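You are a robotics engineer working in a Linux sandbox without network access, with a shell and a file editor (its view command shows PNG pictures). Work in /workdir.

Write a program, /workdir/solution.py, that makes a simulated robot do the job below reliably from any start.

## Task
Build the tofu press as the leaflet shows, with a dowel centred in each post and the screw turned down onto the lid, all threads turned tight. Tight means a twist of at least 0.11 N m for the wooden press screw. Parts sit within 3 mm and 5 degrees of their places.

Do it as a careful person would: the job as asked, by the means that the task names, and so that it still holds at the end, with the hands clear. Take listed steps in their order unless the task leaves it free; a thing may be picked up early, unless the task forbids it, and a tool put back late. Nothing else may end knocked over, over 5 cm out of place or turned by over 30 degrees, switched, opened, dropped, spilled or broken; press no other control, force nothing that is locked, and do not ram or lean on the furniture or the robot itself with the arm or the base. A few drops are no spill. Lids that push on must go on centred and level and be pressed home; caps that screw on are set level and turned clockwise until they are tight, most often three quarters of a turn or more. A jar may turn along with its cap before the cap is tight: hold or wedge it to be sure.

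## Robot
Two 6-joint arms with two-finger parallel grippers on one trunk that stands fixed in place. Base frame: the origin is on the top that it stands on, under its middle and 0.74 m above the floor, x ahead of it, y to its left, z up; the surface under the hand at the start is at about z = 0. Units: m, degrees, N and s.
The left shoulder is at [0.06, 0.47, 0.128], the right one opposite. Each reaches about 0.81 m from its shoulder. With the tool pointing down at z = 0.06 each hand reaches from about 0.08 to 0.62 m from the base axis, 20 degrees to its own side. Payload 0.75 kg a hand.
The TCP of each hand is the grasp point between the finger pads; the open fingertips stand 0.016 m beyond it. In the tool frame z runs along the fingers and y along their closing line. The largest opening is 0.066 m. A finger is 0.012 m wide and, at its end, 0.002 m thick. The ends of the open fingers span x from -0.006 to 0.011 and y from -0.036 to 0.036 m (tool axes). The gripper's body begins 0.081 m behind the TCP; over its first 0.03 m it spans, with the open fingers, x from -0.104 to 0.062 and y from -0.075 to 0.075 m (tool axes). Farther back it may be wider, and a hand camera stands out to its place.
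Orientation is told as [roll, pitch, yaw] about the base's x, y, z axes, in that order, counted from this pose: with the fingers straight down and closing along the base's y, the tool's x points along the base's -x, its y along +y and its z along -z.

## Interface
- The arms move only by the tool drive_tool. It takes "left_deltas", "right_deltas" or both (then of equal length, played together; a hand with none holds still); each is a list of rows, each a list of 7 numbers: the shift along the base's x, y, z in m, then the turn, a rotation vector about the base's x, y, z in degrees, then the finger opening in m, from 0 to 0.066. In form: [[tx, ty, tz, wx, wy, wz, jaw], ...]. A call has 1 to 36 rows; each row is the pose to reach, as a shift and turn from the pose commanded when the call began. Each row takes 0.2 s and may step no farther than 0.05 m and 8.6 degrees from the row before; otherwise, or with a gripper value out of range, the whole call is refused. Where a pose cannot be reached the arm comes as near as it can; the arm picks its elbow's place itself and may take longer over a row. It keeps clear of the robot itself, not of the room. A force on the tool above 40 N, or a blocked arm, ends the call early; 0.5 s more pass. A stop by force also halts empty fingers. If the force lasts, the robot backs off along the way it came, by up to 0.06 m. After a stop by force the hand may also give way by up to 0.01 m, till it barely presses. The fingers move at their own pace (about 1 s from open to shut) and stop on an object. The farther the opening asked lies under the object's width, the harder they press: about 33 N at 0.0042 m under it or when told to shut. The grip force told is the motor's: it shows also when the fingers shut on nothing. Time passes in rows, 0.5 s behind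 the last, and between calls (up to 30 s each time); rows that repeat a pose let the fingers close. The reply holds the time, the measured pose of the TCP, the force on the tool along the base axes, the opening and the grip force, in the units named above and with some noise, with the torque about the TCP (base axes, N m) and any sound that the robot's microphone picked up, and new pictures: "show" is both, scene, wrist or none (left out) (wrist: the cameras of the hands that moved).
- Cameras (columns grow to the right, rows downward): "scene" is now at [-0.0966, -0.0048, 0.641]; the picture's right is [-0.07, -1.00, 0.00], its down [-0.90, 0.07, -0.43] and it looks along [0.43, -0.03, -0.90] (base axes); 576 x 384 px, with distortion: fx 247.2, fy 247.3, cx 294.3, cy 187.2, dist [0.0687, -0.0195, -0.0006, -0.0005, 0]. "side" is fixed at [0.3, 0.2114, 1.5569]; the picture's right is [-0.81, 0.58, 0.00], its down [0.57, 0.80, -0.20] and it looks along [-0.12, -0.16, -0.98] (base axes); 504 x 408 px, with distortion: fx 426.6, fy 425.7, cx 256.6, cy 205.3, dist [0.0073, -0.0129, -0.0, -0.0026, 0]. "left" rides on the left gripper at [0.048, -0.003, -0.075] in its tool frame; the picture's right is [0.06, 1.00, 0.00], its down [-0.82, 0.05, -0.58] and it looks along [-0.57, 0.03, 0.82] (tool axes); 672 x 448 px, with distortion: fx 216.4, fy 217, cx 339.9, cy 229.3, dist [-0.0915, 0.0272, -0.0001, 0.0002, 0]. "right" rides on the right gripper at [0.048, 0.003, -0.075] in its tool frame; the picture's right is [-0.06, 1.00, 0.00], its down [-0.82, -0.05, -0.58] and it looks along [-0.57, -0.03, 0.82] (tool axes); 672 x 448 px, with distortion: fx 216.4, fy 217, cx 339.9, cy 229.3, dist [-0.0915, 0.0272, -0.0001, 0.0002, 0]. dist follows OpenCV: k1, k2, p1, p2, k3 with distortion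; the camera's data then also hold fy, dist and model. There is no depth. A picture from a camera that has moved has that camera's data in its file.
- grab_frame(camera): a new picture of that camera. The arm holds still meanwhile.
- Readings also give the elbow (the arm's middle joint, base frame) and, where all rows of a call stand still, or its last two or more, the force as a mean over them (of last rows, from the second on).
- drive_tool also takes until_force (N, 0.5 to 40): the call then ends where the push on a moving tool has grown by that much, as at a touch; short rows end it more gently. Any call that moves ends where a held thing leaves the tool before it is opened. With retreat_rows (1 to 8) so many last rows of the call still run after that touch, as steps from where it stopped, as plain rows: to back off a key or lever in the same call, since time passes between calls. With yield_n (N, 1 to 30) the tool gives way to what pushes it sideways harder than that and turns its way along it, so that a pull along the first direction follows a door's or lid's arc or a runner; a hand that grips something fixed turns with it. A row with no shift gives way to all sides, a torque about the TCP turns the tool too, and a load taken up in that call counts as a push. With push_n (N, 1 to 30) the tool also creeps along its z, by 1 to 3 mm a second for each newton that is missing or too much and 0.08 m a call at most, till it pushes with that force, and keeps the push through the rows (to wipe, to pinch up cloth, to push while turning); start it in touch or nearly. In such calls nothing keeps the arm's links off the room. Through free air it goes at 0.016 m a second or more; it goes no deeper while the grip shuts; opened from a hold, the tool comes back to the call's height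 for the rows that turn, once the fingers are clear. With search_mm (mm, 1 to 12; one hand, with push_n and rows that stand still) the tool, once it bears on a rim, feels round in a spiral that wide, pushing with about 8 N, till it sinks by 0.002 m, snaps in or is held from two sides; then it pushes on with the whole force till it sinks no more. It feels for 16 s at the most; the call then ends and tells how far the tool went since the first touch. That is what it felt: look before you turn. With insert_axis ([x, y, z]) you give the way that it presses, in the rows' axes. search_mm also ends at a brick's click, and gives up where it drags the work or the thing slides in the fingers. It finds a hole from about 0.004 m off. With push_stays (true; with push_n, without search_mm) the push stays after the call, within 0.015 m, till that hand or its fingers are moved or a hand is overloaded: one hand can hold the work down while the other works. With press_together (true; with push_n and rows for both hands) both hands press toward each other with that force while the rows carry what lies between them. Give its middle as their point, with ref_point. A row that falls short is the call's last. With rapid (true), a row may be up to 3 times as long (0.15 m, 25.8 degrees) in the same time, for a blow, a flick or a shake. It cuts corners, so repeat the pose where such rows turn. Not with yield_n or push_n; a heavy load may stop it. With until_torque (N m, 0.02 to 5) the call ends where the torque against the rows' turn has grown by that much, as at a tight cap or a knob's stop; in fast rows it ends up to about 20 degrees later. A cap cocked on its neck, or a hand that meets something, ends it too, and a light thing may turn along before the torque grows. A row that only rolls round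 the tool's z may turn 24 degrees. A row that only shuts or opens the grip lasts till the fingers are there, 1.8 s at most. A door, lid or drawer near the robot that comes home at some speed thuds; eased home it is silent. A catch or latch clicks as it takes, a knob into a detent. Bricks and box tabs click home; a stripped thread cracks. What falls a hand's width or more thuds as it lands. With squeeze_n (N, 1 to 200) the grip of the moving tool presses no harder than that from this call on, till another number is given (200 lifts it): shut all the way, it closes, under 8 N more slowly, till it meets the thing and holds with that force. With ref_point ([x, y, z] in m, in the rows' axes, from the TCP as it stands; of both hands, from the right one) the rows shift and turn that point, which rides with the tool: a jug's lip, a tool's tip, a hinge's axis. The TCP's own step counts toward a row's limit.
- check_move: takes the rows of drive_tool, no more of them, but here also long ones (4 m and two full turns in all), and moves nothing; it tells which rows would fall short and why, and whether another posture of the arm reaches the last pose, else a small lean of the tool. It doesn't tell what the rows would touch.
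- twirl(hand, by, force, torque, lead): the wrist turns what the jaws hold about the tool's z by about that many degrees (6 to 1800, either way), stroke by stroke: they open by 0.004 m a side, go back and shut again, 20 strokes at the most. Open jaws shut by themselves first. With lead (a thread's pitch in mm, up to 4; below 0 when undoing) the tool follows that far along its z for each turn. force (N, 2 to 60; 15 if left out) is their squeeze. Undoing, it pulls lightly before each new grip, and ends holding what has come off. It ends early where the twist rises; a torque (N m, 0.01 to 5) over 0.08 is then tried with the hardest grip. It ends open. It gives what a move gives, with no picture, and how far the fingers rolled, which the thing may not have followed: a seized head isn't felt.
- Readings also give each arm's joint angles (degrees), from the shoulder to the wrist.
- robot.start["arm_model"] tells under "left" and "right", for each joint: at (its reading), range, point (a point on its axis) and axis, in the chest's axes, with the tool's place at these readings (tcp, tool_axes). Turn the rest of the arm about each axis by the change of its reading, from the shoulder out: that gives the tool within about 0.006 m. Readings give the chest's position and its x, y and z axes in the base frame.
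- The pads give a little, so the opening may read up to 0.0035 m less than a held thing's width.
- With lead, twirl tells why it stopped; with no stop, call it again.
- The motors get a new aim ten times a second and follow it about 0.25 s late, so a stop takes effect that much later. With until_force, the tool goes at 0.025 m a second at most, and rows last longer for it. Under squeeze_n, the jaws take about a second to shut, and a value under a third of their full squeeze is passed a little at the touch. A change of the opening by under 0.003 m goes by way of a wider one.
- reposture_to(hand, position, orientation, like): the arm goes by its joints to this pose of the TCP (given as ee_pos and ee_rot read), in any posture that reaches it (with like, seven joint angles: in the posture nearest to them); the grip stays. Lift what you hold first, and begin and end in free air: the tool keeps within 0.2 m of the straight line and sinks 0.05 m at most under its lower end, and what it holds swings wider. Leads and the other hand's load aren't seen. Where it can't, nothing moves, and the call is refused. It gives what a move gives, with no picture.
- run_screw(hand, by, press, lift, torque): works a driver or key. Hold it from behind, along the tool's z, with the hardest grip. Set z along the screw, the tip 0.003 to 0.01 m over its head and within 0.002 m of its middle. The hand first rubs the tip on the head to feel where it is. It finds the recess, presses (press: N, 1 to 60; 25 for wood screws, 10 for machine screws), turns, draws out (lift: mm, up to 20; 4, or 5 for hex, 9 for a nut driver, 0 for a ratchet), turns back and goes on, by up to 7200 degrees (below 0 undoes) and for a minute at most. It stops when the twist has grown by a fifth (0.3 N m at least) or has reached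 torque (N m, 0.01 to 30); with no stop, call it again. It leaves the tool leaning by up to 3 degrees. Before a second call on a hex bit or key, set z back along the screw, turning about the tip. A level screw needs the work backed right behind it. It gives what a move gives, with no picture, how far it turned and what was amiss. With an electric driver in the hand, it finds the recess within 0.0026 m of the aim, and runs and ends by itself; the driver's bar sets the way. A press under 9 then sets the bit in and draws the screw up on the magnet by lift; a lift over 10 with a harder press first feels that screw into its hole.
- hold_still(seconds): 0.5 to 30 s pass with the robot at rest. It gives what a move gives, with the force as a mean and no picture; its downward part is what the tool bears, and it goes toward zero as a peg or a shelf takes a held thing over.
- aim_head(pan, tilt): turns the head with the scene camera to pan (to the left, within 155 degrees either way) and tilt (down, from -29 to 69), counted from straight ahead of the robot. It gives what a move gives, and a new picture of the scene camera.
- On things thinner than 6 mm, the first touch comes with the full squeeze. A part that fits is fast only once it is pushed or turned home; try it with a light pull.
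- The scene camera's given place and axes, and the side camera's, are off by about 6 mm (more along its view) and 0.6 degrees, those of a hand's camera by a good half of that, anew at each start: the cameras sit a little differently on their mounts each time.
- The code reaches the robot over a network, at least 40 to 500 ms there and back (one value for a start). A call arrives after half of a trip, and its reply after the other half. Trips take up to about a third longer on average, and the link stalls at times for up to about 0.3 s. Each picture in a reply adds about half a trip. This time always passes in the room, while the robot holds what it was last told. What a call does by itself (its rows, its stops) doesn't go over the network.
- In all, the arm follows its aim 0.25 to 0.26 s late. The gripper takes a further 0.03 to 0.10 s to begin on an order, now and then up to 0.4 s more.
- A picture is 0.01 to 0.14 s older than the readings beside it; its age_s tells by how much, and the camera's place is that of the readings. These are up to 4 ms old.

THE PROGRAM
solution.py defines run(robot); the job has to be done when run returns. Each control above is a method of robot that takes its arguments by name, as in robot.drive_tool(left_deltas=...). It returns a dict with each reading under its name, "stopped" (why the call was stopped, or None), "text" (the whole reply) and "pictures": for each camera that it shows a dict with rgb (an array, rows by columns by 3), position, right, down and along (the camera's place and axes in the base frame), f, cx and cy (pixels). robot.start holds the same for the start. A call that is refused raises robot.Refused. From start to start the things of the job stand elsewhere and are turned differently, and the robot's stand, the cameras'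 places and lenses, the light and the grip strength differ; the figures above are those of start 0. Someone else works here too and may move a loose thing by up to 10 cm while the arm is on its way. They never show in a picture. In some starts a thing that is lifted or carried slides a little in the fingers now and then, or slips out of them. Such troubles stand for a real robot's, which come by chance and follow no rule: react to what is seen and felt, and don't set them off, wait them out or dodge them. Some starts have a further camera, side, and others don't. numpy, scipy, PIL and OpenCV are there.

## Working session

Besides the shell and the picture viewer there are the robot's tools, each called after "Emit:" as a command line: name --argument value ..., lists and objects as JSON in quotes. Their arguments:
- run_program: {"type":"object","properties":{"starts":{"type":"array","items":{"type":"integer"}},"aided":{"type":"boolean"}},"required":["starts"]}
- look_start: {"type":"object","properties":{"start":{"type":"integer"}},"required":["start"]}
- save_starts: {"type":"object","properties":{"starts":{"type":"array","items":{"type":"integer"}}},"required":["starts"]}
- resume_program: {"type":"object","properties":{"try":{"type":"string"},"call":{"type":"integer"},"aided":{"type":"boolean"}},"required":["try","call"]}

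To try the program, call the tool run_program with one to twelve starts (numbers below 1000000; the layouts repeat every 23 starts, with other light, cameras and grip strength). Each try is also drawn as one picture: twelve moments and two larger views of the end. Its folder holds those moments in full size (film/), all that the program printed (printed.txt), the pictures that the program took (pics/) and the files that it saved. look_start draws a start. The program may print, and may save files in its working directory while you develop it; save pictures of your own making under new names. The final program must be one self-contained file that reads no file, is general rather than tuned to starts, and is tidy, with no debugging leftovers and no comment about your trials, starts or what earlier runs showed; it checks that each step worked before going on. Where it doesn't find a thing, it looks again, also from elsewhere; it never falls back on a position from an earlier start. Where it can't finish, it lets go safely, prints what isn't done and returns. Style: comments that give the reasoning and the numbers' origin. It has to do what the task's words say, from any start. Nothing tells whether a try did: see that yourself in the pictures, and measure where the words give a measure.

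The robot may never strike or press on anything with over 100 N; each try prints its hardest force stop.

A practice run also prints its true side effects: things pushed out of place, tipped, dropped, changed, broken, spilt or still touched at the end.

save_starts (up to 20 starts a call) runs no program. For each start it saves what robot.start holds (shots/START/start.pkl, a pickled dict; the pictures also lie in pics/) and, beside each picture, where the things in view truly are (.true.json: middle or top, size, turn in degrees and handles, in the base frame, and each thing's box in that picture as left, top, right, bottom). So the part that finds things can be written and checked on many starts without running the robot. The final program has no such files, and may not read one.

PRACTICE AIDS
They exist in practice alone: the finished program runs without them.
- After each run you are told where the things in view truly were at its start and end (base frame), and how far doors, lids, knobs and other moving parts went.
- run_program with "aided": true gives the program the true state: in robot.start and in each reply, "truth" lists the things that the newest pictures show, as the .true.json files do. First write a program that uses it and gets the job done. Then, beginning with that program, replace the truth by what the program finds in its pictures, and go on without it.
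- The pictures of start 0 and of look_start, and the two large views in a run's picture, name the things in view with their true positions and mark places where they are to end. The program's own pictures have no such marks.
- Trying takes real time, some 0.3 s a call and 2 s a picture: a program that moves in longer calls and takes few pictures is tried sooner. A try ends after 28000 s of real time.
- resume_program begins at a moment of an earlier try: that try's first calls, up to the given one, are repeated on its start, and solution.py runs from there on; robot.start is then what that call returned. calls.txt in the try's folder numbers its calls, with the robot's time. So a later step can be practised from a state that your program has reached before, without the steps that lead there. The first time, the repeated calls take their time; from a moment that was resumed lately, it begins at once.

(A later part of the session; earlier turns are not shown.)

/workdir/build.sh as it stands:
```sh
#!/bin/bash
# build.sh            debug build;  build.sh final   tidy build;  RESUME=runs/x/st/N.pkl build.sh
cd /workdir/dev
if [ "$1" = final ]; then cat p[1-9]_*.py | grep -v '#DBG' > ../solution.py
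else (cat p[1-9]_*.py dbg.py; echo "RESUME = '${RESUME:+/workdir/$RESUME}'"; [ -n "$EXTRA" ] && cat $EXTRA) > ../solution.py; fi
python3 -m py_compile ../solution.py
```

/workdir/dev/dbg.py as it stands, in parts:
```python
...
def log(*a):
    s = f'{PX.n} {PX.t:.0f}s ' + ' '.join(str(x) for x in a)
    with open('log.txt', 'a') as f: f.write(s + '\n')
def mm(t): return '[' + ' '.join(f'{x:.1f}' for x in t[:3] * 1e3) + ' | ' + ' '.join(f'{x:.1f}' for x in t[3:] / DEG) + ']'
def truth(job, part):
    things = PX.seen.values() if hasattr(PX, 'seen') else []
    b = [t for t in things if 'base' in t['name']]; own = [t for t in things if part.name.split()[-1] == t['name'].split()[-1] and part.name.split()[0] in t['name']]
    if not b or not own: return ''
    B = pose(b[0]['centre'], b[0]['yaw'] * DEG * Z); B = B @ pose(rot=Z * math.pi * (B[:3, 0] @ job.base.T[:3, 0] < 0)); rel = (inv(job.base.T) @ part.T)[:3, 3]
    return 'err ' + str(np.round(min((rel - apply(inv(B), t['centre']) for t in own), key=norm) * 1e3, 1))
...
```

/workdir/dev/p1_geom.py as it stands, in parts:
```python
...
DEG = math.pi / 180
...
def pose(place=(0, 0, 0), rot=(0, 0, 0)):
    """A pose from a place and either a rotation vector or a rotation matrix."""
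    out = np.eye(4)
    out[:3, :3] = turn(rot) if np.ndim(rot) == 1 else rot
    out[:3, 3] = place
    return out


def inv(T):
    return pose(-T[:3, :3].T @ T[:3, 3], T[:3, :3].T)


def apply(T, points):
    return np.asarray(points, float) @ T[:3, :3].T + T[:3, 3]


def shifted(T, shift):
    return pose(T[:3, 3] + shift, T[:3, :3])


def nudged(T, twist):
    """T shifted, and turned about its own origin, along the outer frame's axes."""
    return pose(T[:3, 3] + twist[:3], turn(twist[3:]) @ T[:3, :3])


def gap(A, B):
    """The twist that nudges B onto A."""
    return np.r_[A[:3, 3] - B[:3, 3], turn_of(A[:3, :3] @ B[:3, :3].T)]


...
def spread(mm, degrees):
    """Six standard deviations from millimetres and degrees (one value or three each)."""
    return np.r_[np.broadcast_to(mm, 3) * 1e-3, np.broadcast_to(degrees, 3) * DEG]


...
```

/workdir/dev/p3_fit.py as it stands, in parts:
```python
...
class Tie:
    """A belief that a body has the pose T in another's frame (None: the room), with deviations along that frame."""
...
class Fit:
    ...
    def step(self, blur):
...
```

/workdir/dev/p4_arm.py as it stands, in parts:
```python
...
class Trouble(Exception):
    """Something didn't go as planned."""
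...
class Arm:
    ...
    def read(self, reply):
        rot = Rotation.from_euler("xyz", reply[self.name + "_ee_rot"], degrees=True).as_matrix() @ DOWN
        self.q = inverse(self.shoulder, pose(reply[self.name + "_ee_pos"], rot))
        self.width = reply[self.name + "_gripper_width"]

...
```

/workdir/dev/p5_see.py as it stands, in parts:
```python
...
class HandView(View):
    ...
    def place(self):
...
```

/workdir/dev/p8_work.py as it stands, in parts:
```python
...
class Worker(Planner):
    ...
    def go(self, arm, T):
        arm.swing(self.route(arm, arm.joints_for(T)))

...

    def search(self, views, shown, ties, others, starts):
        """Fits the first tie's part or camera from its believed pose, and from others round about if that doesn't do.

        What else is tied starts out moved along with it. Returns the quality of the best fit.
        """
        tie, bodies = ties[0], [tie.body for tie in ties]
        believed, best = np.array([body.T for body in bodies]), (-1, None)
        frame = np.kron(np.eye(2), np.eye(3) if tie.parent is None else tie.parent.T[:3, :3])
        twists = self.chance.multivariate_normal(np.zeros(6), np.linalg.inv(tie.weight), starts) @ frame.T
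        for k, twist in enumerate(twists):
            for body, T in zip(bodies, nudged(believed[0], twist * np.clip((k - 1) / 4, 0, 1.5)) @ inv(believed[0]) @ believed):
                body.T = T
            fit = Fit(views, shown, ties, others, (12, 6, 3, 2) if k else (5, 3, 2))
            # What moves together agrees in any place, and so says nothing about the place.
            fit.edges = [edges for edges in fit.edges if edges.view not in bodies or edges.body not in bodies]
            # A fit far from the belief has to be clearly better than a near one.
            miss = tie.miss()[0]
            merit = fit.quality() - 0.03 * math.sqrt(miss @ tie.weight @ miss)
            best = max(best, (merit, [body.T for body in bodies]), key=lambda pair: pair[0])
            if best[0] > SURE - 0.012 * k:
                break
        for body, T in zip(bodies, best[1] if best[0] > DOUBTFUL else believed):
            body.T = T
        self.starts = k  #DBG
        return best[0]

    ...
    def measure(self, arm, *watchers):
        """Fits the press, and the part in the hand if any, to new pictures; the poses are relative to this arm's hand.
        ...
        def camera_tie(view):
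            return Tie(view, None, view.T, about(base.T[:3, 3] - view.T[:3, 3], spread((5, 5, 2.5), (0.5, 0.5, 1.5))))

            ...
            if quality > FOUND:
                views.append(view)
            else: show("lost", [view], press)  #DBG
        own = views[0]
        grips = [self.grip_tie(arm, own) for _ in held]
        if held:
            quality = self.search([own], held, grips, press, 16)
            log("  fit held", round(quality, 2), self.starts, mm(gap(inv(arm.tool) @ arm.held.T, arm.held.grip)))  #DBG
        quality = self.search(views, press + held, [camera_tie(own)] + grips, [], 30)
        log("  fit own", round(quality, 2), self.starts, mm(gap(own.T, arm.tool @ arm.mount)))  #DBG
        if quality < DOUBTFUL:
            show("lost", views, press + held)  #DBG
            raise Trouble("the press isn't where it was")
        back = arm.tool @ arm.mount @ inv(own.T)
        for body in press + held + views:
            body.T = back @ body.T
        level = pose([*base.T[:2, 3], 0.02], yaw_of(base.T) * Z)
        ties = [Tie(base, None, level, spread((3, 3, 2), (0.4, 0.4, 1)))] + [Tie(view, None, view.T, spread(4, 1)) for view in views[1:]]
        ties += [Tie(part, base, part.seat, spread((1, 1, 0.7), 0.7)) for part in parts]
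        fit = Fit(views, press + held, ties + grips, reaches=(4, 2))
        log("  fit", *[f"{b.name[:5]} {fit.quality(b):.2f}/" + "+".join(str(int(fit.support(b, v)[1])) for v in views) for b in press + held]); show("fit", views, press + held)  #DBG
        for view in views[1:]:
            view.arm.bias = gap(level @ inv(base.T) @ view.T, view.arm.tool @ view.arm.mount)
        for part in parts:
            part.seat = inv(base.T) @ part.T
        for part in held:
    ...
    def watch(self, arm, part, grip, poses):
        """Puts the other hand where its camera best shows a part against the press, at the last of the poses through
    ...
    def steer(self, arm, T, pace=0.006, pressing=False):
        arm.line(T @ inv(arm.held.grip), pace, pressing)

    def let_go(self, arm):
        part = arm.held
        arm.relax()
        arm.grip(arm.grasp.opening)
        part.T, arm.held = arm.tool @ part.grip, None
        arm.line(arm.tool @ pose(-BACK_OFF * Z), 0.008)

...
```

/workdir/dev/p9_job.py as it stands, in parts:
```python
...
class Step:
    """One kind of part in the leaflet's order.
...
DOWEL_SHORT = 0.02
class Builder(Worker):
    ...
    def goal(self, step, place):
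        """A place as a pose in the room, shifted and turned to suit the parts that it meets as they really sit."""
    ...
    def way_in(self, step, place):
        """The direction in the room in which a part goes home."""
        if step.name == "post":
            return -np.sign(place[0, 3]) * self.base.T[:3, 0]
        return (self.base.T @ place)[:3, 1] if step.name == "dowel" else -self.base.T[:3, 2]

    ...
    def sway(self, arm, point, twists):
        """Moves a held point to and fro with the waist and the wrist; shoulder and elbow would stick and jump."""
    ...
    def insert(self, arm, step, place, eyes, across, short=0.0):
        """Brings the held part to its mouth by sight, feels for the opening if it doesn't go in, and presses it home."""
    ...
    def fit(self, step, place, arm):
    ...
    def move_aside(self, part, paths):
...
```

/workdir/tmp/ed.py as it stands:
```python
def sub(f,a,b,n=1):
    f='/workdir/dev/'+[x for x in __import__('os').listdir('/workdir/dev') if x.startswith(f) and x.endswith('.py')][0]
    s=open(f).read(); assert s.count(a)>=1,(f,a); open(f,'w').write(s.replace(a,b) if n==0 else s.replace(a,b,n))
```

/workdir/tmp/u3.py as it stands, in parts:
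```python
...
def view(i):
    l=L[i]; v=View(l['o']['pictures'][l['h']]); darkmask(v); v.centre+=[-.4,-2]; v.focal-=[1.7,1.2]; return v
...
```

```bash
cd /workdir; cat dev/p9_*.py dev/dbg.py; cat tmp/st.py tmp/y7.py tmp/lg.sh tmp/ov.py tmp/ed.py
```

```text
# ---------------------------------------------------------------- building the press

class Step:
    """One kind of part in the leaflet's order.

    `places` are its poses in the base's frame and `anchors` its points that meet the parts before it, in mm.
    It touches those parts `mouth` mm before it is home, and is brought in from `lead_in` mm.
    """

    def __init__(self, name, places, anchors, mouth, lead_in):
        self.name, self.anchors, self.mouth, self.lead_in = name, np.array(anchors) * 1e-3, mouth * 1e-3, lead_in * 1e-3
        self.places = [pose(np.array(place[:3]) * 1e-3, place[3] * DEG * Z) for place in places]


STEPS = [Step("long side", [(0, -45.05, 45, 0), (0, 45.05, 45, 0)], [(-70, 0, -32), (70, 0, -32)], 5, 30),
         Step("short side", [(-60, 0, 47.5, 90), (60, 0, 47.5, 90)], [(-45, 0, 20), (45, 0, 20)], 27.3, 60),
         Step("lid", [(0, 0, 57.5, 0)], [(-60, 0, 10), (60, 0, 10), (0, -45, 10), (0, 45, 10)], 55, 80),
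         Step("post", [(-111.8, 0, 68.2, 0), (111.8, 0, 68.2, 0)], [(0, -20, -55), (0, 20, -55)], 31.2, 45),
         Step("beam", [(0, 0, 115.2, 0)], [(-112, 0, 30), (112, 0, 30)], 50, 72),
         Step("dowel", [(-112, 0, 128, 0), (112, 0, 128, 0)], [(0, -10, 0), (0, 10, 0)], 47, 62),
         Step("screw", [(0, 0, 134, 0)], [(0, 0, -10)], 35.2, 55)]
# A dowel is first pushed in this far short of its middle, where the fingers still clear the tenon.
DOWEL_SHORT = 0.02


class Builder(Worker):
    """Fits the parts, one after the other."""

    def goal(self, step, place):
        """A place as a pose in the room, shifted and turned to suit the parts that it meets as they really sit."""
        T, mates = self.base.T @ place, [self.base] + [part for part in self.fitted() if part.name != step.name]
        points, moves = apply(T, step.anchors), []
        for point in points:
            mate = min(mates, key=lambda body: depth_in(body.shape, apply(inv(body.T), point)).min())
            moves.append(apply(mate.T @ inv(self.base.T @ mate.place), point) - point)
        spokes = points - points.mean(0)
        twist = np.cross(spokes, moves)[:, 2].sum() / ((spokes[:, :2] ** 2).sum() + 1e-5)
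        return nudged(T, np.r_[np.mean(moves, 0), 0, 0, twist])

    def way_in(self, step, place):
        """The direction in the room in which a part goes home."""
        if step.name == "post":
            return -np.sign(place[0, 3]) * self.base.T[:3, 0]
        return (self.base.T @ place)[:3, 1] if step.name == "dowel" else -self.base.T[:3, 2]

    def paths(self, step):
        """For each free place, either way round: the place and the poses on the way into it."""
        free = [place for place in step.places if all(norm(gap(part.place, place)[:3]) > 0.01 for part in self.fitted()
                                                      if part.name == step.name)]
        ways = []
        for place, turn_by in itertools.product(free, range(0, 360, 60 if step.name == "screw" else 180)):
            place = place @ pose(rot=turn_by * DEG * Z)
            T, way = self.goal(step, place), self.way_in(step, place)
            end = {"dowel": DOWEL_SHORT, "screw": step.mouth}.get(step.name, 0)
            ways.append((place, [shifted(T, -way * step.lead_in + 0.004 * Z), shifted(T, -way * end)]))
        return ways

    def sway(self, arm, point, twists):
        """Moves a held point to and fro with the waist and the wrist; shoulder and elbow would stick and jump."""
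        tools = arm.tool_at(arm.aim + np.vstack([np.zeros(6), 1e-5 * np.eye(6)]))
        frames = tools @ pose(apply(inv(arm.tool), point))
        slope = np.array([gap(T, frames[0]) for T in frames[1:]]).T / 1e-5
        weight = np.diag(1 / spread(0.1, (0.8, 0.8, 0.1)) ** 2)
        stiff = np.diag(1 / (np.array([5, 0.01, 0.01, 5, 5, 5]) * DEG) ** 2)
        steps = np.linalg.solve(slope.T @ weight @ slope + stiff, slope.T @ weight @ np.transpose(twists)).T
        arm.follow(arm.aim + steps, pressing=True)

    def insert(self, arm, step, place, eyes, across, short=0.0):
        """Brings the held part to its mouth by sight, feels for the opening if it doesn't go in, and presses it home."""
        part = arm.held

        def target(back):
            return shifted(self.goal(step, place), -self.way_in(step, place) * back)

        def left():
            self.measure(arm, *eyes)
            log("  off", mm(gap(inv(self.goal(step, place)) @ part.T, np.eye(4))), truth(self, part), arm.width)  #DBG
            return gap(self.goal(step, place), part.T)[:3] @ self.way_in(step, place)

        left()
        for attempt in range(4):
            self.steer(arm, target(step.mouth + 0.006))
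            left()
            self.steer(arm, target(step.mouth - 0.005), 0.003)
            if left() < step.mouth - 0.0025:
                break
            sizes = np.sin(np.arange(1, 25) * math.pi / 4) * np.linspace(1, 2.5 + attempt / 2, 24)
            axes = np.kron(np.eye(2), part.T[:3, :3])
            self.sway(arm, part.T[:3, 3], [axes @ across * size for size in sizes])
            if left() < step.mouth - 0.0025:
                break
        else:
            raise Trouble(f"the {part.name} doesn't find its way in")
        for attempt in range(3):
            self.steer(arm, target(short - 0.002 * (attempt + 1)), 0.004)
            if left() < short + 0.001:
                break

    def fit(self, step, place, arm):
        part = arm.held
        T, way = self.goal(step, place), self.way_in(step, place)
        eyes = self.watch(arm, part, part.grip, [part.T, T, shifted(T, -way * step.mouth)])
        across = {"long side": spread((0, 1, 0), 0), "short side": spread((0, 1, 0), 0), "lid": spread((1, 0.7, 0), 0),
                  "post": spread((0, 0, 1), 0), "beam": spread((1, 0, 0), 0), "dowel": spread((1, 0, 0), 0)}[step.name]
        self.insert(arm, step, place, eyes, across, DOWEL_SHORT * (step.name == "dowel"))
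        self.let_go(arm)
        part.place, part.seat = place, inv(self.base.T) @ part.T
        self.measure(arm, *eyes)
        log("SEAT", part.name, mm(gap(inv(place) @ part.seat, np.eye(4))))  #DBG

    def move_aside(self, part, paths):
        plan = self.stopover(part, paths)
        if plan is None:
            raise Trouble(f"the {part.name} can't be taken where it lies")
        _, part, arm, grasp, path = plan
        log("aside", part.name, arm.name, path[-1][:3, 3] * 1e3)  #DBG
        self.pick(part, arm, grasp)
        self.set_down(arm, path[-1])
        self.park()

    def bring_base(self):
        """One move towards having the base at the site, with nothing near it. Returns whether it is there."""
        site = self.choose_site()
        zone = Body(site, block_shape(((-190, 190), (-115, 115), (-20, 200))))
        parts = [part for part in self.loose() if part.T is not None]
        crowding = [part for part in parts if distance(carried(part.shape, part.T[None]), 0.0, [zone])[0] < 0]
        off = gap(site, self.base.T)
        there = norm(off[:2]) < 0.014 and abs(math.sin(off[5])) < 0.08
        self.kept_free = [zone]
        if not there:
            ways = list(itertools.islice(self.base_ways(site), 8))
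            if not ways:
                raise Trouble("the base has no way to where both arms reach it")
            poses = min(ways, key=lambda poses: len(self.in_the_way(poses, parts, 0.012)))
            crowding = self.in_the_way(poses, parts, 0.012) + crowding
            self.kept_free += [Body(T, self.base.shape) for T in poses[::3]]
        if crowding:
            actual, self.base.T = self.base.T, site
            paths = [path for _, path in self.paths(next(step for step in STEPS if step.name == crowding[0].name))]
            self.base.T = actual
            self.move_aside(crowding[0], paths)
        elif not there:
            plan = self.drag_plan(poses)
            if plan is None:
                raise Trouble("no hand can take the base")
            self.drag(*plan)
            log("dragged", plan[0].name, mm(gap(self.base.T, plan[2][-1])))  #DBG
            self.park()
        return there and not crowding

    def advance(self, step):
        """One move towards having a part of this kind in its place."""
        parts = [part for part in self.kinds[step.name] if part.seat is None and part.T is not None]
        if not parts:
            raise Trouble(f"a {step.name} isn't found")
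        ways = self.paths(step)
        plan = self.direct(parts, [path for _, path in ways])
        if plan is None:
            return self.move_aside(parts[0], [path for _, path in ways])
        rating, part, arm, grasp, path = plan
        place = next(place for place, each in ways if each is path)
        log("PLAN", part.name, arm.name, round(rating, 2), "cost", grasp.cost, place[:3, 3] * 1e3)  #DBG
        self.pick(part, arm, grasp)
        self.carry(arm, path[0])
        mark(self, "carried", step, place, arm)  #DBG
        self.fit(step, place, arm)
        self.park(self.other(arm), arm)

    def build(self):
        if not self.calibrated:
            for arm in self.arms:
                arm.resync()
            self.survey()
        mark(self, "surveyed")  #DBG
        while not self.fitted() and not self.bring_base():
            pass
        for step in STEPS:
            while any(part.seat is None for part in self.kinds[step.name]):
                mark(self, step.name)  #DBG
                self.advance(step)


def run(robot):
    Builder(robot).build()


import pickle, time, os, traceback
np.set_printoptions(precision=2, suppress=True, linewidth=220)
class Proxy:
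    def __init__(s, robot, n=0): s.__dict__.update(r=robot, n=n, t=0, start=robot.start, Refused=robot.Refused, last=None, seen={})
    def __getattr__(s, name):
        def call(**kw):
            s.n += 1; o = getattr(s.r, name)(**kw); s.t = o.get('time_s', s.t); s.last = o
            if o.get('truth'): s.seen = {**{k: t for k, t in s.seen.items() if k[0] not in [x['name'] for x in o['truth']]}, **{(t['name'], i): t for i, t in enumerate(o['truth'])}}
            with open('replies.pkl', 'ab') as f: pickle.dump((s.n, name, {k: v for k, v in kw.items() if 'deltas' not in k}, {**o, 'pictures': {c: {**p, 'rgb': int(p['rgb'][::7, ::7, :3].sum())} for c, p in o.get('pictures', {}).items()}}), f)
            if o.get('stopped') or o.get('sound') or o.get('sounds'): log('   !', name, o.get('stopped'), o.get('sound'), o.get('sounds'))
            return o
        return call
PX = None; SHOWN = [0]
def log(*a):
    s = f'{PX.n} {PX.t:.0f}s ' + ' '.join(str(x) for x in a)
    with open('log.txt', 'a') as f: f.write(s + '\n')
def mm(t): return '[' + ' '.join(f'{x:.1f}' for x in t[:3] * 1e3) + ' | ' + ' '.join(f'{x:.1f}' for x in t[3:] / DEG) + ']'
def truth(job, part):
    things = PX.seen.values() if hasattr(PX, 'seen') else []
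    b = [t for t in things if 'base' in t['name']]; own = [t for t in things if part.name.split()[-1] == t['name'].split()[-1] and part.name.split()[0] in t['name']]
    if not b or not own: return ''
    B = pose(b[0]['centre'], b[0]['yaw'] * DEG * Z); B = B @ pose(rot=Z * math.pi * (B[:3, 0] @ job.base.T[:3, 0] < 0)); rel = (inv(job.base.T) @ part.T)[:3, 3]
    return 'err ' + str(np.round(min((rel - apply(inv(B), t['centre']) for t in own), key=norm) * 1e3, 1))
def show(tag, views, bodies):
    ims = []
    for v in views:
        im = v.rgb[..., ::-1]; im = cv2.convertScaleAbs(im, alpha=230 / np.percentile(im, 99)); im = cv2.resize(im, None, fx=1.5, fy=1.5, interpolation=cv2.INTER_CUBIC)
        for b in bodies:
            e = Edges(v, b, bodies, 2)
            if not len(e.index): continue
            for p, k in zip(e.pixels, e.match(0.9)[1] / e.share): cv2.circle(im, tuple(int(x) for x in ((p + 0.5) * 1.5 - 0.5) * 16), 14, (0, 255, 0) if k > 0.4 else (255, 0, 255), -1, cv2.LINE_AA, 4)
        ims.append(im)
    os.makedirs('ov', exist_ok=True); cv2.imwrite(f'ov/{PX.n:04d}_{tag}.jpg', np.hstack(ims), [1, 85])
_follow = Arm.follow
def follow(self, path, pressing=False):
    r = dict(n=PX.n, h=self.name, q0=self.q, c0=self.command, path=path[-3:], first=path[0], held=self.held and self.held.name, pressing=pressing); _follow(self, path, pressing); r.update(q=self.q, c=self.command)
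    with open('follow.pkl', 'ab') as f: pickle.dump(r, f)
Arm.follow = follow
class Pk(pickle.Pickler):
    def persistent_id(s, o):
        if o is PX: return 'robot'
        if isinstance(o, type) and o.__name__ in globals() and globals()[o.__name__] is o and o.__module__ == Pk.__module__: return 'c:' + o.__name__
        if isinstance(o, Step): return 's:' + o.name
        if isinstance(o, HandView): return 'none'
        for p in s.job.parts + [s.job.base]:
            if o is p.shape or o is p.grasps: return 'none'
class Un(pickle.Unpickler):
    def persistent_load(s, k): return None if k == 'none' else PX if k == 'robot' else globals()[k[2:]] if k[0] == 'c' else next(x for x in STEPS if x.name == k[2:])
def dump(job, file, *what):
    os.makedirs('st', exist_ok=True)
    with open(file, 'wb') as f: k = Pk(f); k.job = job; k.dump((job, *what))
def restore(file):
    job, tag, args = Un(open(file, 'rb')).load(); base, fresh = make_parts(); fresh['base'] = [base]; job.fixtures[0].shape = room_shape()
    for p in job.parts + [job.base]: p.shape, p.grasps = fresh[p.name][0].shape, fresh[p.name][0].grasps
    for a in job.arms:
        w, a.width = a.width, a.width if a.held else OPEN; a.view = HandView(a, pickle.load(open('/workdir/shots/0/start.pkl', 'rb'))['pictures'][a.name]); a.width = w
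    return job, tag, args
def mark(job, tag, *args):
    log('MARK', tag); dump(job, f'st/{PX.n}.pkl', tag, args)
def traced(name):
    f = getattr(Worker, name)
    def g(self, *a, **k):
        if PX.r is not None: dump(self, f'st/m{PX.n}.pkl', name, a)
        return f(self, *a, **k)
    setattr(Worker, name, g)
for _n in ('measure', 'spot', 'see_grip'): traced(_n)
def run(robot):
    global PX
    PX = Proxy(robot); t0 = time.process_time()
    try:
        if RESUME and robot.start['time_s'] > 1:
            PX.n = int(os.path.basename(RESUME)[:-4]); job, tag, args = restore(RESUME)
            if tag == 'carried': job.fit(*args); job.park(job.other(args[2]), args[2])
        else: job = Builder(PX)
        job.build()
    except Exception:
        log(traceback.format_exc()[-900:])
    log('END cpu', round(time.process_time() - t0))
    print(*open('log.txt').read().splitlines()[-2:], sep='\n')
import sys; sys.path.insert(0,'/workdir/tmp')
from mont import *
from sv import *
exec(compile(open('/workdir/solution.py').read(),'solution.py','exec'))
def log(*a): print(*a)
_show=show
def loadall(f):
    out=[]
    with open(f,'rb') as h:
        while True:
            try: out.append(pickle.load(h))
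            except EOFError: return out
_P={}
def picsof(run):
    if run not in _P:
        c=f'/workdir/runs/{run}/sums.pkl'
        if not os.path.exists(c): pickle.dump({int(cv2.imread(f)[::7,::7].sum()):f for f in glob.glob(f'/workdir/runs/{run}/pics/*.png')},open(c,'wb'))
        _P[run]=pickle.load(open(c,'rb')),{r[0]:r for r in loadall(f'/workdir/runs/{run}/replies.pkl')}
    return _P[run]
class Replay:
    r=None;t=0
    def __init__(s,run,n): s.run,s.n=run,n
    def grab_frame(s,camera):
        s.n+=1; S,R=picsof(s.run); o=dict(R[s.n][3]); o['pictures']={c:{**p,'rgb':cv2.imread(S[p['rgb']])[...,::-1]} for c,p in o['pictures'].items()}; return o
def state(run,n,m=''):
    global PX
    PX=Replay(run,n); return restore(f'/workdir/runs/{run}/st/{m}{n}.pkl')
def replay(run,n):
    J,name,a=state(run,n,'m'); os.chdir('/workdir/tmp'); return J,a,getattr(J,name)(*a)
exec(open('/workdir/tmp/st.py').read())
for n in sys.argv[2:]:
    J,a,f=replay(sys.argv[1],int(n)); p=a[0].held
    if p: print(n,'rel',(inv(J.base.T)@p.T)[:3,3]*1e3, turn_of((inv(J.base.T)@p.T)[:3,:3])/DEG,'tilt',J.base.T[2,:2]/DEG,'sd',np.sqrt(np.diag(f.doubt(p,J.base)))/spread(1,1))
#!/bin/bash
# lg.sh run [from call] : log without fit lines
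sed 's/np.float64//g' /workdir/runs/$1/log.txt | awk -v n=${2:-0} '($1+0>=n)||($1!~/^[0-9]+$/)' | grep -v -E "${3:-  fit }" | cut -c1-${4:-150}
import sys,glob; sys.path.insert(0,'/workdir/tmp')
from mont import *
fs=[glob.glob(f'/workdir/runs/{sys.argv[1]}/ov/{int(n):04d}_*')[0] for n in sys.argv[3:]]
sc=float(sys.argv[2]); ims=[cv2.resize(cv2.imread(f),None,fx=sc,fy=sc,interpolation=cv2.INTER_AREA) for f in fs]
cv2.imwrite('/workdir/tmp/a.png',pack(ims,int(2020*sc)))
def sub(f,a,b,n=1):
    f='/workdir/dev/'+[x for x in __import__('os').listdir('/workdir/dev') if x.startswith(f) and x.endswith('.py')][0]
    s=open(f).read(); assert s.count(a)>=1,(f,a); open(f,'w').write(s.replace(a,b) if n==0 else s.replace(a,b,n))
```

```bash
cd /workdir; tmp/lg.sh 019_start1 300 'xxxx' 170 | tail -40; ls runs/019_start1/ov | tail; python3 tmp/y7.py 019_start1 319 322 325; ls tmp/ov | tail -5
```

```text
321 646s   fit held 0.88 0 [0.1 -0.0 -0.1 | -0.0 0.0 0.0]
321 646s   fit own 0.51 18 [-5.1 -4.0 -0.6 | 1.0 1.4 0.1]
321 646s   fit base 0.88/41+145 long  0.73/0+46 long  0.73/0+103 short 0.80/3+70 short 0.84/0+77 lid 0.85/0+89 post 0.84/0+185 post 0.74/0+95 beam 0.80/162+180
321 646s   off [-9.4 -3.9 73.7 | -0.8 1.0 -0.1]
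324 650s   fit watcher 0.88 0 [6.2 9.3 5.2 | -2.0 -1.4 0.8]
324 650s   fit held 0.85 0 [0.1 0.0 -0.1 | -1.5 -0.0 0.3]
324 650s   fit own 0.67 5 [3.8 1.3 0.2 | -0.7 0.1 0.1]
324 650s   fit base 0.88/39+144 long  0.41/0+12 long  0.74/0+103 short 0.77/6+71 short 0.61/4+64 lid 0.85/0+77 post 0.86/0+139 post 0.66/0+58 beam 0.81/162+194
324 650s   off [1.4 1.6 53.8 | -0.5 0.2 0.3]
327 654s   fit watcher 0.85 0 [3.2 10.5 5.8 | -1.8 -1.5 0.9]
327 654s   fit held 0.85 0 [-0.0 0.1 -0.1 | -1.4 0.8 0.4]
327 654s   fit own 0.69 3 [1.1 2.1 0.9 | -0.4 0.4 -0.1]
327 654s   fit base 0.87/40+146 long  0.27/0+4 long  0.75/0+105 short 0.80/8+71 short 0.53/7+60 lid 0.74/0+69 post 0.87/0+125 post 0.63/0+48 beam 0.82/160+200
327 654s   off [1.8 1.1 47.3 | 0.0 0.9 -0.1]
329 659s width 0.0381
329 659s ile "solution.py", line 1988, in build
    self.advance(step)
    ~~~~~~~~~~~~^^^^^^
  File "solution.py", line 1974, in advance
    self.fit(step, place, arm)
    ~~~~~~~~^^^^^^^^^^^^^^^^^^
  File "solution.py", line 1913, in fit
    self.insert(arm, step, place, eyes, across, DOWEL_SHORT * (step.name == "dowel"))
    ~~~~~~~~~~~^^^^^^^^^^^^^^^^^^^^^^^^^^^^^^^^^^^^^^^^^^^^^^^^^^^^^^^^^^^^^^^^^^^^^^
  File "solution.py", line 1904, in insert
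    if left() < short + 0.001:
       ~~~~^^
  File "solution.py", line 1884, in left
    self.measure(arm, *eyes)
    ~~~~~~~~~~~~^^^^^^^^^^^^
  File "solution.py", line 2051, in g
    return f(self, *a, **k)
  File "solution.py", line 1668, in measure
    self.check_hold(arm)
    ~~~~~~~~~~~~~~~^^^^^
  File "solution.py", line 1642, in check_hold
    raise Trouble(f"the {part.name} isn't in the hand")
<run_path>.Trouble: the beam isn't in the hand

329 659s END cpu 7
0310_spot.jpg
0312_spot.jpg
0316_grip.jpg
0321_fit.jpg
0324_fit.jpg
0327_fit.jpg
  fit watcher 0.8 0 [1.1 3.2 -1.5 | -0.7 0.5 0.5]
  fit held 0.87 0 [0.1 -0.0 -0.1 | -0.0 0.0 0.0]
  fit own 0.47 21 [-4.6 -5.1 0.5 | 1.4 1.6 -0.2]
  fit base 0.87/40+145 long  0.75/0+46 long  0.73/0+103 short 0.82/3+70 short 0.85/0+77 lid 0.85/0+89 post 0.84/0+186 post 0.74/0+95 beam 0.80/162+177
319 rel [ 10.21   2.37 188.16] [ -1.27  -1.55 179.49] tilt [-1.11  0.94] sd [0.63 0.61 0.33 0.27 0.16 0.14]
  fit watcher 0.78 0 [11.7 5.0 0.9 | -0.9 -0.0 0.8]
  fit held 0.88 0 [0.1 0.0 -0.1 | -1.7 -0.0 0.3]
  fit own 0.62 12 [8.3 -4.0 0.2 | 0.7 1.4 -0.0]
  fit base 0.87/39+144 long  0.42/0+12 long  0.74/0+103 short 0.77/6+71 short 0.63/4+65 lid 0.85/0+78 post 0.86/0+139 post 0.66/0+57 beam 0.81/162+194
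322 rel [ -0.48  -2.82 168.31] [  0.19  -0.63 179.86] tilt [-1.08  0.56] sd [0.53 0.57 0.35 0.27 0.17 0.14]
  fit watcher 0.78 0 [8.7 8.1 0.7 | -1.2 -0.1 0.9]
  fit held 0.87 0 [-0.0 0.1 -0.1 | -1.5 0.8 0.4]
  fit own 0.59 11 [6.0 -1.0 0.6 | 0.4 1.4 -0.0]
  fit base 0.86/38+146 long  0.27/0+4 long  0.76/0+113 short 0.81/9+71 short 0.53/7+63 lid 0.74/0+68 post 0.87/0+125 post 0.62/0+46 beam 0.82/160+199
325 rel [ -0.82  -1.72 161.88] [ -0.88   0.28 179.32] tilt [-1.22  0.42] sd [0.44 0.55 0.33 0.27 0.17 0.13]
0000_x.jpg
0321_fit.jpg
0324_fit.jpg
0327_fit.jpg
```

View /workdir/tmp/ov/0324_fit.jpg

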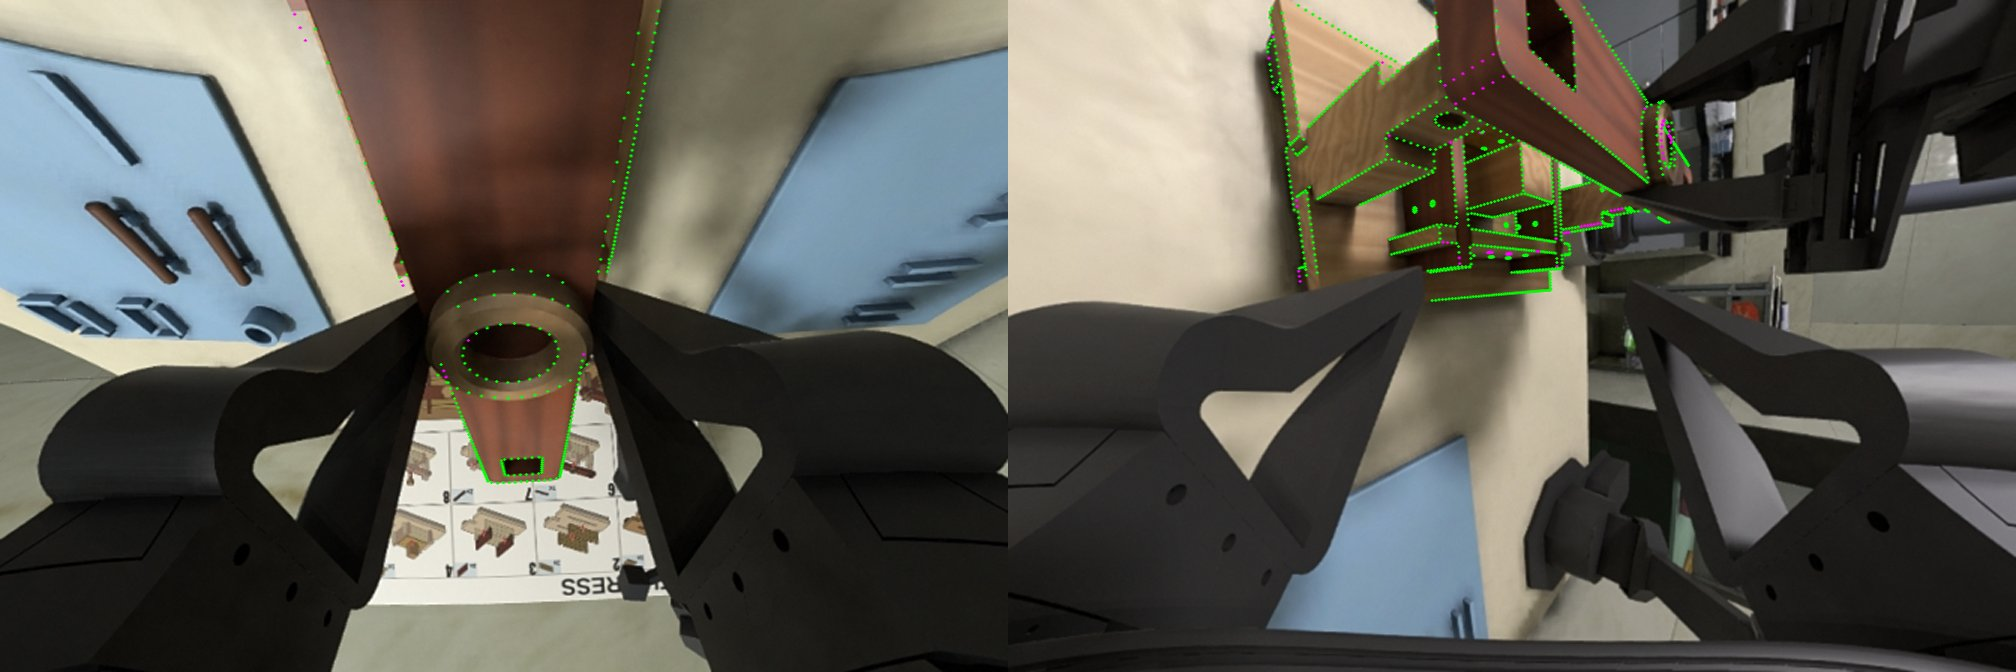

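```bash
cd /workdir; cat > tmp/e1.py <<'EOF'
exec(open('/workdir/tmp/ed.py').read())
sub('p8_', '''    def search(self, views, shown, ties, others, starts):
        """Fits the first tie's part or camera from its believed pose, and from others round about if that doesn't do.

        What else is tied starts out moved along with it. Returns the quality of the best fit.
        """
        tie, bodies = ties[0], [tie.body for tie in ties]
        believed, best = np.array([body.T for body in bodies]), (-1, None)
''', '''    def search(self, views, shown, ties, others, starts, settled=()):
        """Fits the first tie's part or camera from its believed pose, and from others round about if that doesn't do.

        What else is tied starts out moved along with it, but for what is settled. Returns the best fit's quality.
        """
        tie, moving, ties = ties[0], [tie.body for tie in ties], [*ties, *settled]
        bodies = [tie.body for tie in ties]
        believed, best = [body.T for body in bodies], (-1, None)
''')
sub('p8_', '''            for body, T in zip(bodies, nudged(believed[0], twist * np.clip((k - 1) / 4, 0, 1.5)) @ inv(believed[0]) @ believed):
                body.T = T
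''', '''            move = nudged(believed[0], twist * np.clip((k - 1) / 4, 0, 1.5)) @ inv(believed[0])
            for body, T in zip(bodies, believed):
                body.T = move @ T if body in moving else T
''')
sub('p8_', "if edges.view not in bodies or edges.body not in bodies]", "if (edges.view in moving) != (edges.body in moving)]")
sub('p8_', '''        quality = self.search(views, press + held, [camera_tie(own)] + grips, [], 30)
''', '''        placed = [Tie(view, None, view.T, spread(4, 1)) for view in views[1:]]
        quality = self.search(views, press + held, [camera_tie(own)] + grips, [], 30, placed)
''')
sub('p8_', "spread((5, 5, 2.5), (0.5, 0.5, 1.5))", "spread((5, 5, 2.5), (0.8, 0.8, 1.5))")
sub('p8_', "spread((3, 3, 2), (0.4, 0.4, 1))", "spread((3, 3, 2), (0.6, 0.6, 1))")
EOF
python3 tmp/e1.py; ./build.sh;  python3 tmp/y7.py 019_start1 319 322 325
```

```text
  fit watcher 0.81 0 [1.1 3.2 -1.5 | -0.7 0.5 0.5]
  fit held 0.87 0 [0.1 -0.0 -0.1 | -0.0 0.0 0.0]
  fit own 0.51 18 [-4.7 -5.2 0.6 | 1.5 1.6 -0.3]
  fit base 0.87/42+145 long  0.75/0+46 long  0.73/0+103 short 0.82/3+71 short 0.85/0+77 lid 0.85/0+89 post 0.84/0+186 post 0.74/0+95 beam 0.81/162+178
319 rel [ 10.23   2.72 188.17] [ -1.43  -1.38 179.48] tilt [-1.23  1.06] sd [0.63 0.65 0.34 0.28 0.17 0.14]
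  fit watcher 0.81 0 [11.7 4.9 0.9 | -0.8 -0.0 0.8]
  fit held 0.88 0 [0.1 0.0 -0.1 | -1.7 -0.0 0.3]
  fit own 0.66 19 [8.5 -4.2 0.4 | 0.7 1.4 0.0]
  fit base 0.88/39+144 long  0.41/0+12 long  0.74/0+103 short 0.77/6+71 short 0.62/4+65 lid 0.85/0+77 post 0.86/0+139 post 0.67/0+58 beam 0.81/162+194
322 rel [ -0.5   -2.64 168.38] [ -0.03  -0.59 179.81] tilt [-1.23  0.61] sd [0.54 0.6  0.36 0.28 0.18 0.14]
  fit watcher 0.81 0 [8.7 8.1 0.7 | -1.2 -0.1 0.9]
  fit held 0.87 0 [-0.0 0.1 -0.1 | -1.5 0.8 0.4]
  fit own 0.64 8 [6.2 -0.9 0.8 | 0.3 1.5 0.0]
  fit base 0.87/39+146 long  0.27/0+4 long  0.75/0+113 short 0.80/9+70 short 0.53/7+63 lid 0.74/0+67 post 0.87/0+125 post 0.62/0+46 beam 0.82/160+199
325 rel [ -0.93  -1.64 161.97] [ -1.1    0.28 179.33] tilt [-1.37  0.44] sd [0.45 0.58 0.34 0.28 0.18 0.13]
```

```bash
cd /workdir; cat > tmp/e1.py <<'EOF'
exec(open('/workdir/tmp/ed.py').read())
s=open('/workdir/dev/p9_job.py').read()
a=s.index('    def insert('); b=s.index('    def move_aside(')
s=s[:a]+'''    def insert(self, arm, step, place, eyes, short=0.0):
        """Brings the held part to its mouth by sight and presses it in by stages, swaying it where it sticks."""
        part = arm.held

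        def target(back):
            return shifted(self.goal(step, place), -self.way_in(step, place) * back)

        def left():
            """How far the end of the part that is farthest from home still has to go."""
            self.measure(arm, *eyes)
            rest = (apply(target(0), step.anchors) - apply(part.T, step.anchors)) @ self.way_in(step, place)
            log("  off", mm(gap(inv(self.goal(step, place)) @ part.T, np.eye(4))), rest * 1e3, truth(self, part), arm.width)  #DBG
            return rest.max()

        def press_to(back):
            self.steer(arm, target(back), 0.003)
            for size in (0, 1, 1.6):
                if size:
                    sizes = np.sin(np.arange(1, 25) * math.pi / 4) * np.linspace(0.4, 1, 24) * size
                    self.sway(arm, part.T[:3, 3], sizes[:, None] * np.r_[part.T[:3, :3] @ step.sway, 0, 0, 0])
                if left() < max(back + 0.003, short + 0.002):
                    return True
            return False

        stops = [step.mouth - depth for depth in (0.006, 0.016, 0.034) if step.mouth - depth > short + 0.003]
        left()
        for _ in range(4):
            self.steer(arm, target(step.mouth + 0.006))
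            left()
            if all(press_to(back) for back in stops + [short or -0.003]):
                return
        raise Trouble(f"the {part.name} doesn't find its way in")

    def fit(self, step, place, arm):
        part = arm.held
        T, way = self.goal(step, place), self.way_in(step, place)
        eyes = self.watch(arm, part, part.grip, [part.T, T, shifted(T, -way * step.mouth)])
        self.insert(arm, step, place, eyes, DOWEL_SHORT * (step.name == "dowel"))
        self.let_go(arm)
        part.place, part.seat = place, inv(self.base.T) @ part.T
        self.measure(arm, *eyes)
        log("SEAT", part.name, mm(gap(inv(place) @ part.seat, np.eye(4))), truth(self, part))  #DBG

'''+s[b:]
a=s.index('    `places` are its poses'); b=s.index('# A dowel is first')
s=s[:a]+'''    `places` are its poses in the base's frame and `anchors` its points that meet the parts before it, in mm.
    It touches those parts `mouth` mm before it is home, and is brought in from `lead_in` mm. `sway` is how far,
    along its own axes, it is moved to and fro to find the opening.
    """

    def __init__(self, name, places, anchors, mouth, lead_in, sway):
        self.name, self.mouth, self.lead_in = name, mouth * 1e-3, lead_in * 1e-3
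        self.anchors, self.sway = np.array(anchors) * 1e-3, np.array(sway) * 1e-3
        self.places = [pose(np.array(place[:3]) * 1e-3, place[3] * DEG * Z) for place in places]


STEPS = [Step("long side", [(0, -45.05, 45, 0), (0, 45.05, 45, 0)], [(-70, 0, -32), (70, 0, -32)], 5, 30, (0, 2.5, 0)),
         Step("short side", [(-60, 0, 47.5, 90), (60, 0, 47.5, 90)], [(-45, 0, 20), (45, 0, 20)], 27.3, 60, (0, 2.5, 0)),
         Step("lid", [(0, 0, 57.5, 0)], [(-60, 0, 10), (60, 0, 10), (0, -45, 10), (0, 45, 10)], 55, 80, (2.5, 2, 0)),
         Step("post", [(-111.8, 0, 68.2, 0), (111.8, 0, 68.2, 0)], [(0, -20, -55), (0, 20, -55)], 31.2, 45, (0, 0, 2.5)),
         Step("beam", [(0, 0, 115.2, 0)], [(-112, 0, 30), (112, 0, 30)], 50, 72, (3.5, 0, 0)),
         Step("dowel", [(-112, 0, 128, 0), (112, 0, 128, 0)], [(0, -10, 0), (0, 10, 0)], 47, 62, (2.5, 0, 0)),
         Step("screw", [(0, 0, 134, 0)], [(0, 0, -10)], 35.2, 55, (2, 0, 0))]
'''+s[b:]
open('/workdir/dev/p9_job.py','w').write(s)
EOF
python3 tmp/e1.py; RESUME=runs/019_start1/st/318.pkl ./build.sh; grep -n "def goal" -A12 dev/p9_job.py | head -5
```

```text
33:    def goal(self, step, place):
34-        """A place as a pose in the room, shifted and turned to suit the parts that it meets as they really sit."""
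35-        T, mates = self.base.T @ place, [self.base] + [part for part in self.fitted() if part.name != step.name]
36-        points, moves = apply(T, step.anchors), []
37-        for point in points:
```

Emit:
resume_program --try "019_start1" --call 318 --aided true

```text
start 1: the program ran to its end; ended at 768 s after 59 calls; force stops 0; side effects: tofu beam is still touched; picture: runs/020_start1/film.png
truly, at the start (base frame, m): tofu press base middle [0.359, 0.014, 0.02], turned 119.0 degrees; long mould side middle [0.475, 0.433, 0.04], turned -89.0 degrees; short mould side middle [0.35, 0.442, 0.038], turned -89.0 degrees; press post middle [0.293, -0.412, 0.092], turned -38.0 degrees; beam dowel middle [0.338, -0.24, 0.024], turned -97.0 degrees; long mould side middle [0.415, 0.432, 0.04], turned -89.0 degrees; short mould side middle [0.29, 0.441, 0.038], turned -89.0 degrees; press post middle [0.552, -0.248, 0.082], turned -127.0 degrees; beam dowel middle [0.329, -0.309, 0.024], turned -97.0 degrees; mould lid middle [0.166, 0.327, 0.038], turned 50.0 degrees; press beam middle [0.218, -0.379, 0.033], turned -92.0 degrees; wooden press screw middle [0.54, -0.411, 0.039], turned 32.0 degrees; blue draining board middle [0.381, 0.377, 0.011], turned -89.0 degrees; tofu press leaflet middle [0.625, 0.015, 0.133], turned -90.0 degrees; blue draining board middle [0.34, -0.342, 0.018], turned -97.0 degrees
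truly, at the end (base frame, m): tofu press base middle [0.26, 0.0, 0.02], turned -180.0 degrees; long mould side middle [0.26, 0.044, 0.065], turned 0.0 degrees; short mould side middle [0.2, -0.002, 0.068], turned -90.0 degrees; press post middle [0.376, 0.001, 0.088], turned 0.0 degrees; beam dowel middle [0.338, -0.24, 0.024], turned -97.0 degrees; long mould side middle [0.26, -0.046, 0.065], turned 0.0 degrees; short mould side middle [0.321, -0.001, 0.068], turned 90.0 degrees; press post middle [0.145, -0.001, 0.088], turned 0.0 degrees; beam dowel middle [0.329, -0.309, 0.024], turned -97.0 degrees; mould lid middle [0.261, -0.002, 0.078], turned -180.0 degrees; press beam middle [0.267, 0.004, 0.185], turned 1.0 degrees; wooden press screw middle [0.54, -0.411, 0.039], turned 32.0 degrees; tofu press leaflet middle [0.625, 0.015, 0.133], turned -90.0 degrees; blue draining board middle [0.384, 0.378, 0.011], turned -90.0 degrees; blue draining board middle [0.34, -0.342, 0.018], turned -97.0 degrees

377 767s END cpu 51
```

```bash
cd /workdir; tmp/lg.sh 020_start1 0 '  fit ' 170 | head -30
```

```text
319 646s watch 64 0.56 [ -31.93   49.54   37.2   -55.45  116.04 -142.89]
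321 646s   off [-10.1 -3.9 73.7 | -0.9 0.9 -0.1] [75.48 71.96] err [ 8.3  2.7 -3.8] 0.0433
324 654s   off [1.6 1.5 56.8 | -0.1 0.0 0.3] [56.88 56.78] err [ 6.   1.4 -3.7] 0.0433
327 660s   off [1.9 0.9 47.3 | 0.2 0.6 -0.1] [48.45 46.13] err [ 6.   1.1 -3.1] 0.0433
331 669s   off [-0.8 -0.5 44.6 | 0.1 1.8 -0.0] [48.18 41.02] err [ 5.   0.9 -2.6] 0.0433
335 681s   off [-0.5 -1.5 46.4 | 0.1 1.9 -0.4] [50.07 42.63] err [ 5.3  1.  -2.8] 0.0433
338 684s   off [0.3 -2.7 53.2 | -0.4 0.5 0.1] [54.2  52.27] err [ 5.8  2.1 -2.9] 0.0433
341 690s   off [0.3 -0.7 44.7 | 0.2 1.9 -0.0] [48.43 40.92] err [ 5.4  1.3 -2.4] 0.0433
345 698s   off [0.1 -0.7 39.0 | -0.5 4.6 -0.0] [47.91 29.89] err [ 4.8  0.4 -3. ] 0.0433
349 706s   off [0.7 -0.6 39.3 | -0.9 4.7 0.0] [48.46 29.97] err [ 4.1  0.4 -2.8] 0.0433
352 709s   off [-3.5 0.1 50.4 | -0.3 0.6 -0.2] [51.58 49.29] err [ 7.2  2.2 -3.8] 0.0433
355 714s   off [-0.8 1.1 47.1 | 0.5 0.8 -0.0] [48.8  45.48] err [ 6.5  2.5 -3.2] 0.0434
359 724s   off [-2.2 -0.5 48.6 | 0.5 1.1 0.0] [50.79 46.34] err [ 6.9  2.3 -3.8] 0.0433
363 734s   off [-2.0 -2.4 47.5 | 0.3 1.2 -0.0] [49.89 45.08] err [ 6.7  3.4 -3.9] 0.0433
366 740s   off [-0.8 -1.9 56.9 | 0.0 0.2 0.2] [57.38 56.42] err [ 7.5  4.1 -3.7] 0.0433
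369 747s   off [0.7 0.5 47.3 | 0.3 0.7 0.4] [48.8  45.87] err [ 6.9  3.2 -3.2] 0.0433
373 756s   off [1.0 0.7 47.1 | -0.0 0.8 0.4] [48.63 45.66] err [ 6.6  3.4 -3.4] 0.0433
377 767s   off [1.5 1.4 47.2 | 0.0 0.8 0.1] [48.7  45.68] err [ 5.8  2.8 -3.4] 0.0433
377 767s Traceback (most recent call last):
  File "solution.py", line 2077, in run
    if tag == 'carried': job.fit(*args); job.park(job.other(args[2]), args[2])
                         ~~~~~~~^^^^^^^
  File "solution.py", line 1923, in fit
    self.insert(arm, step, place, eyes, DOWEL_SHORT * (step.name == "dowel"))
    ~~~~~~~~~~~^^^^^^^^^^^^^^^^^^^^^^^^^^^^^^^^^^^^^^^^^^^^^^^^^^^^^^^^^^^^^^
  File "solution.py", line 1917, in insert
    raise Trouble(f"the {part.name} doesn't find its way in")
<run_path>.Trouble: the beam doesn't find its way in

377 767s END cpu 51
```

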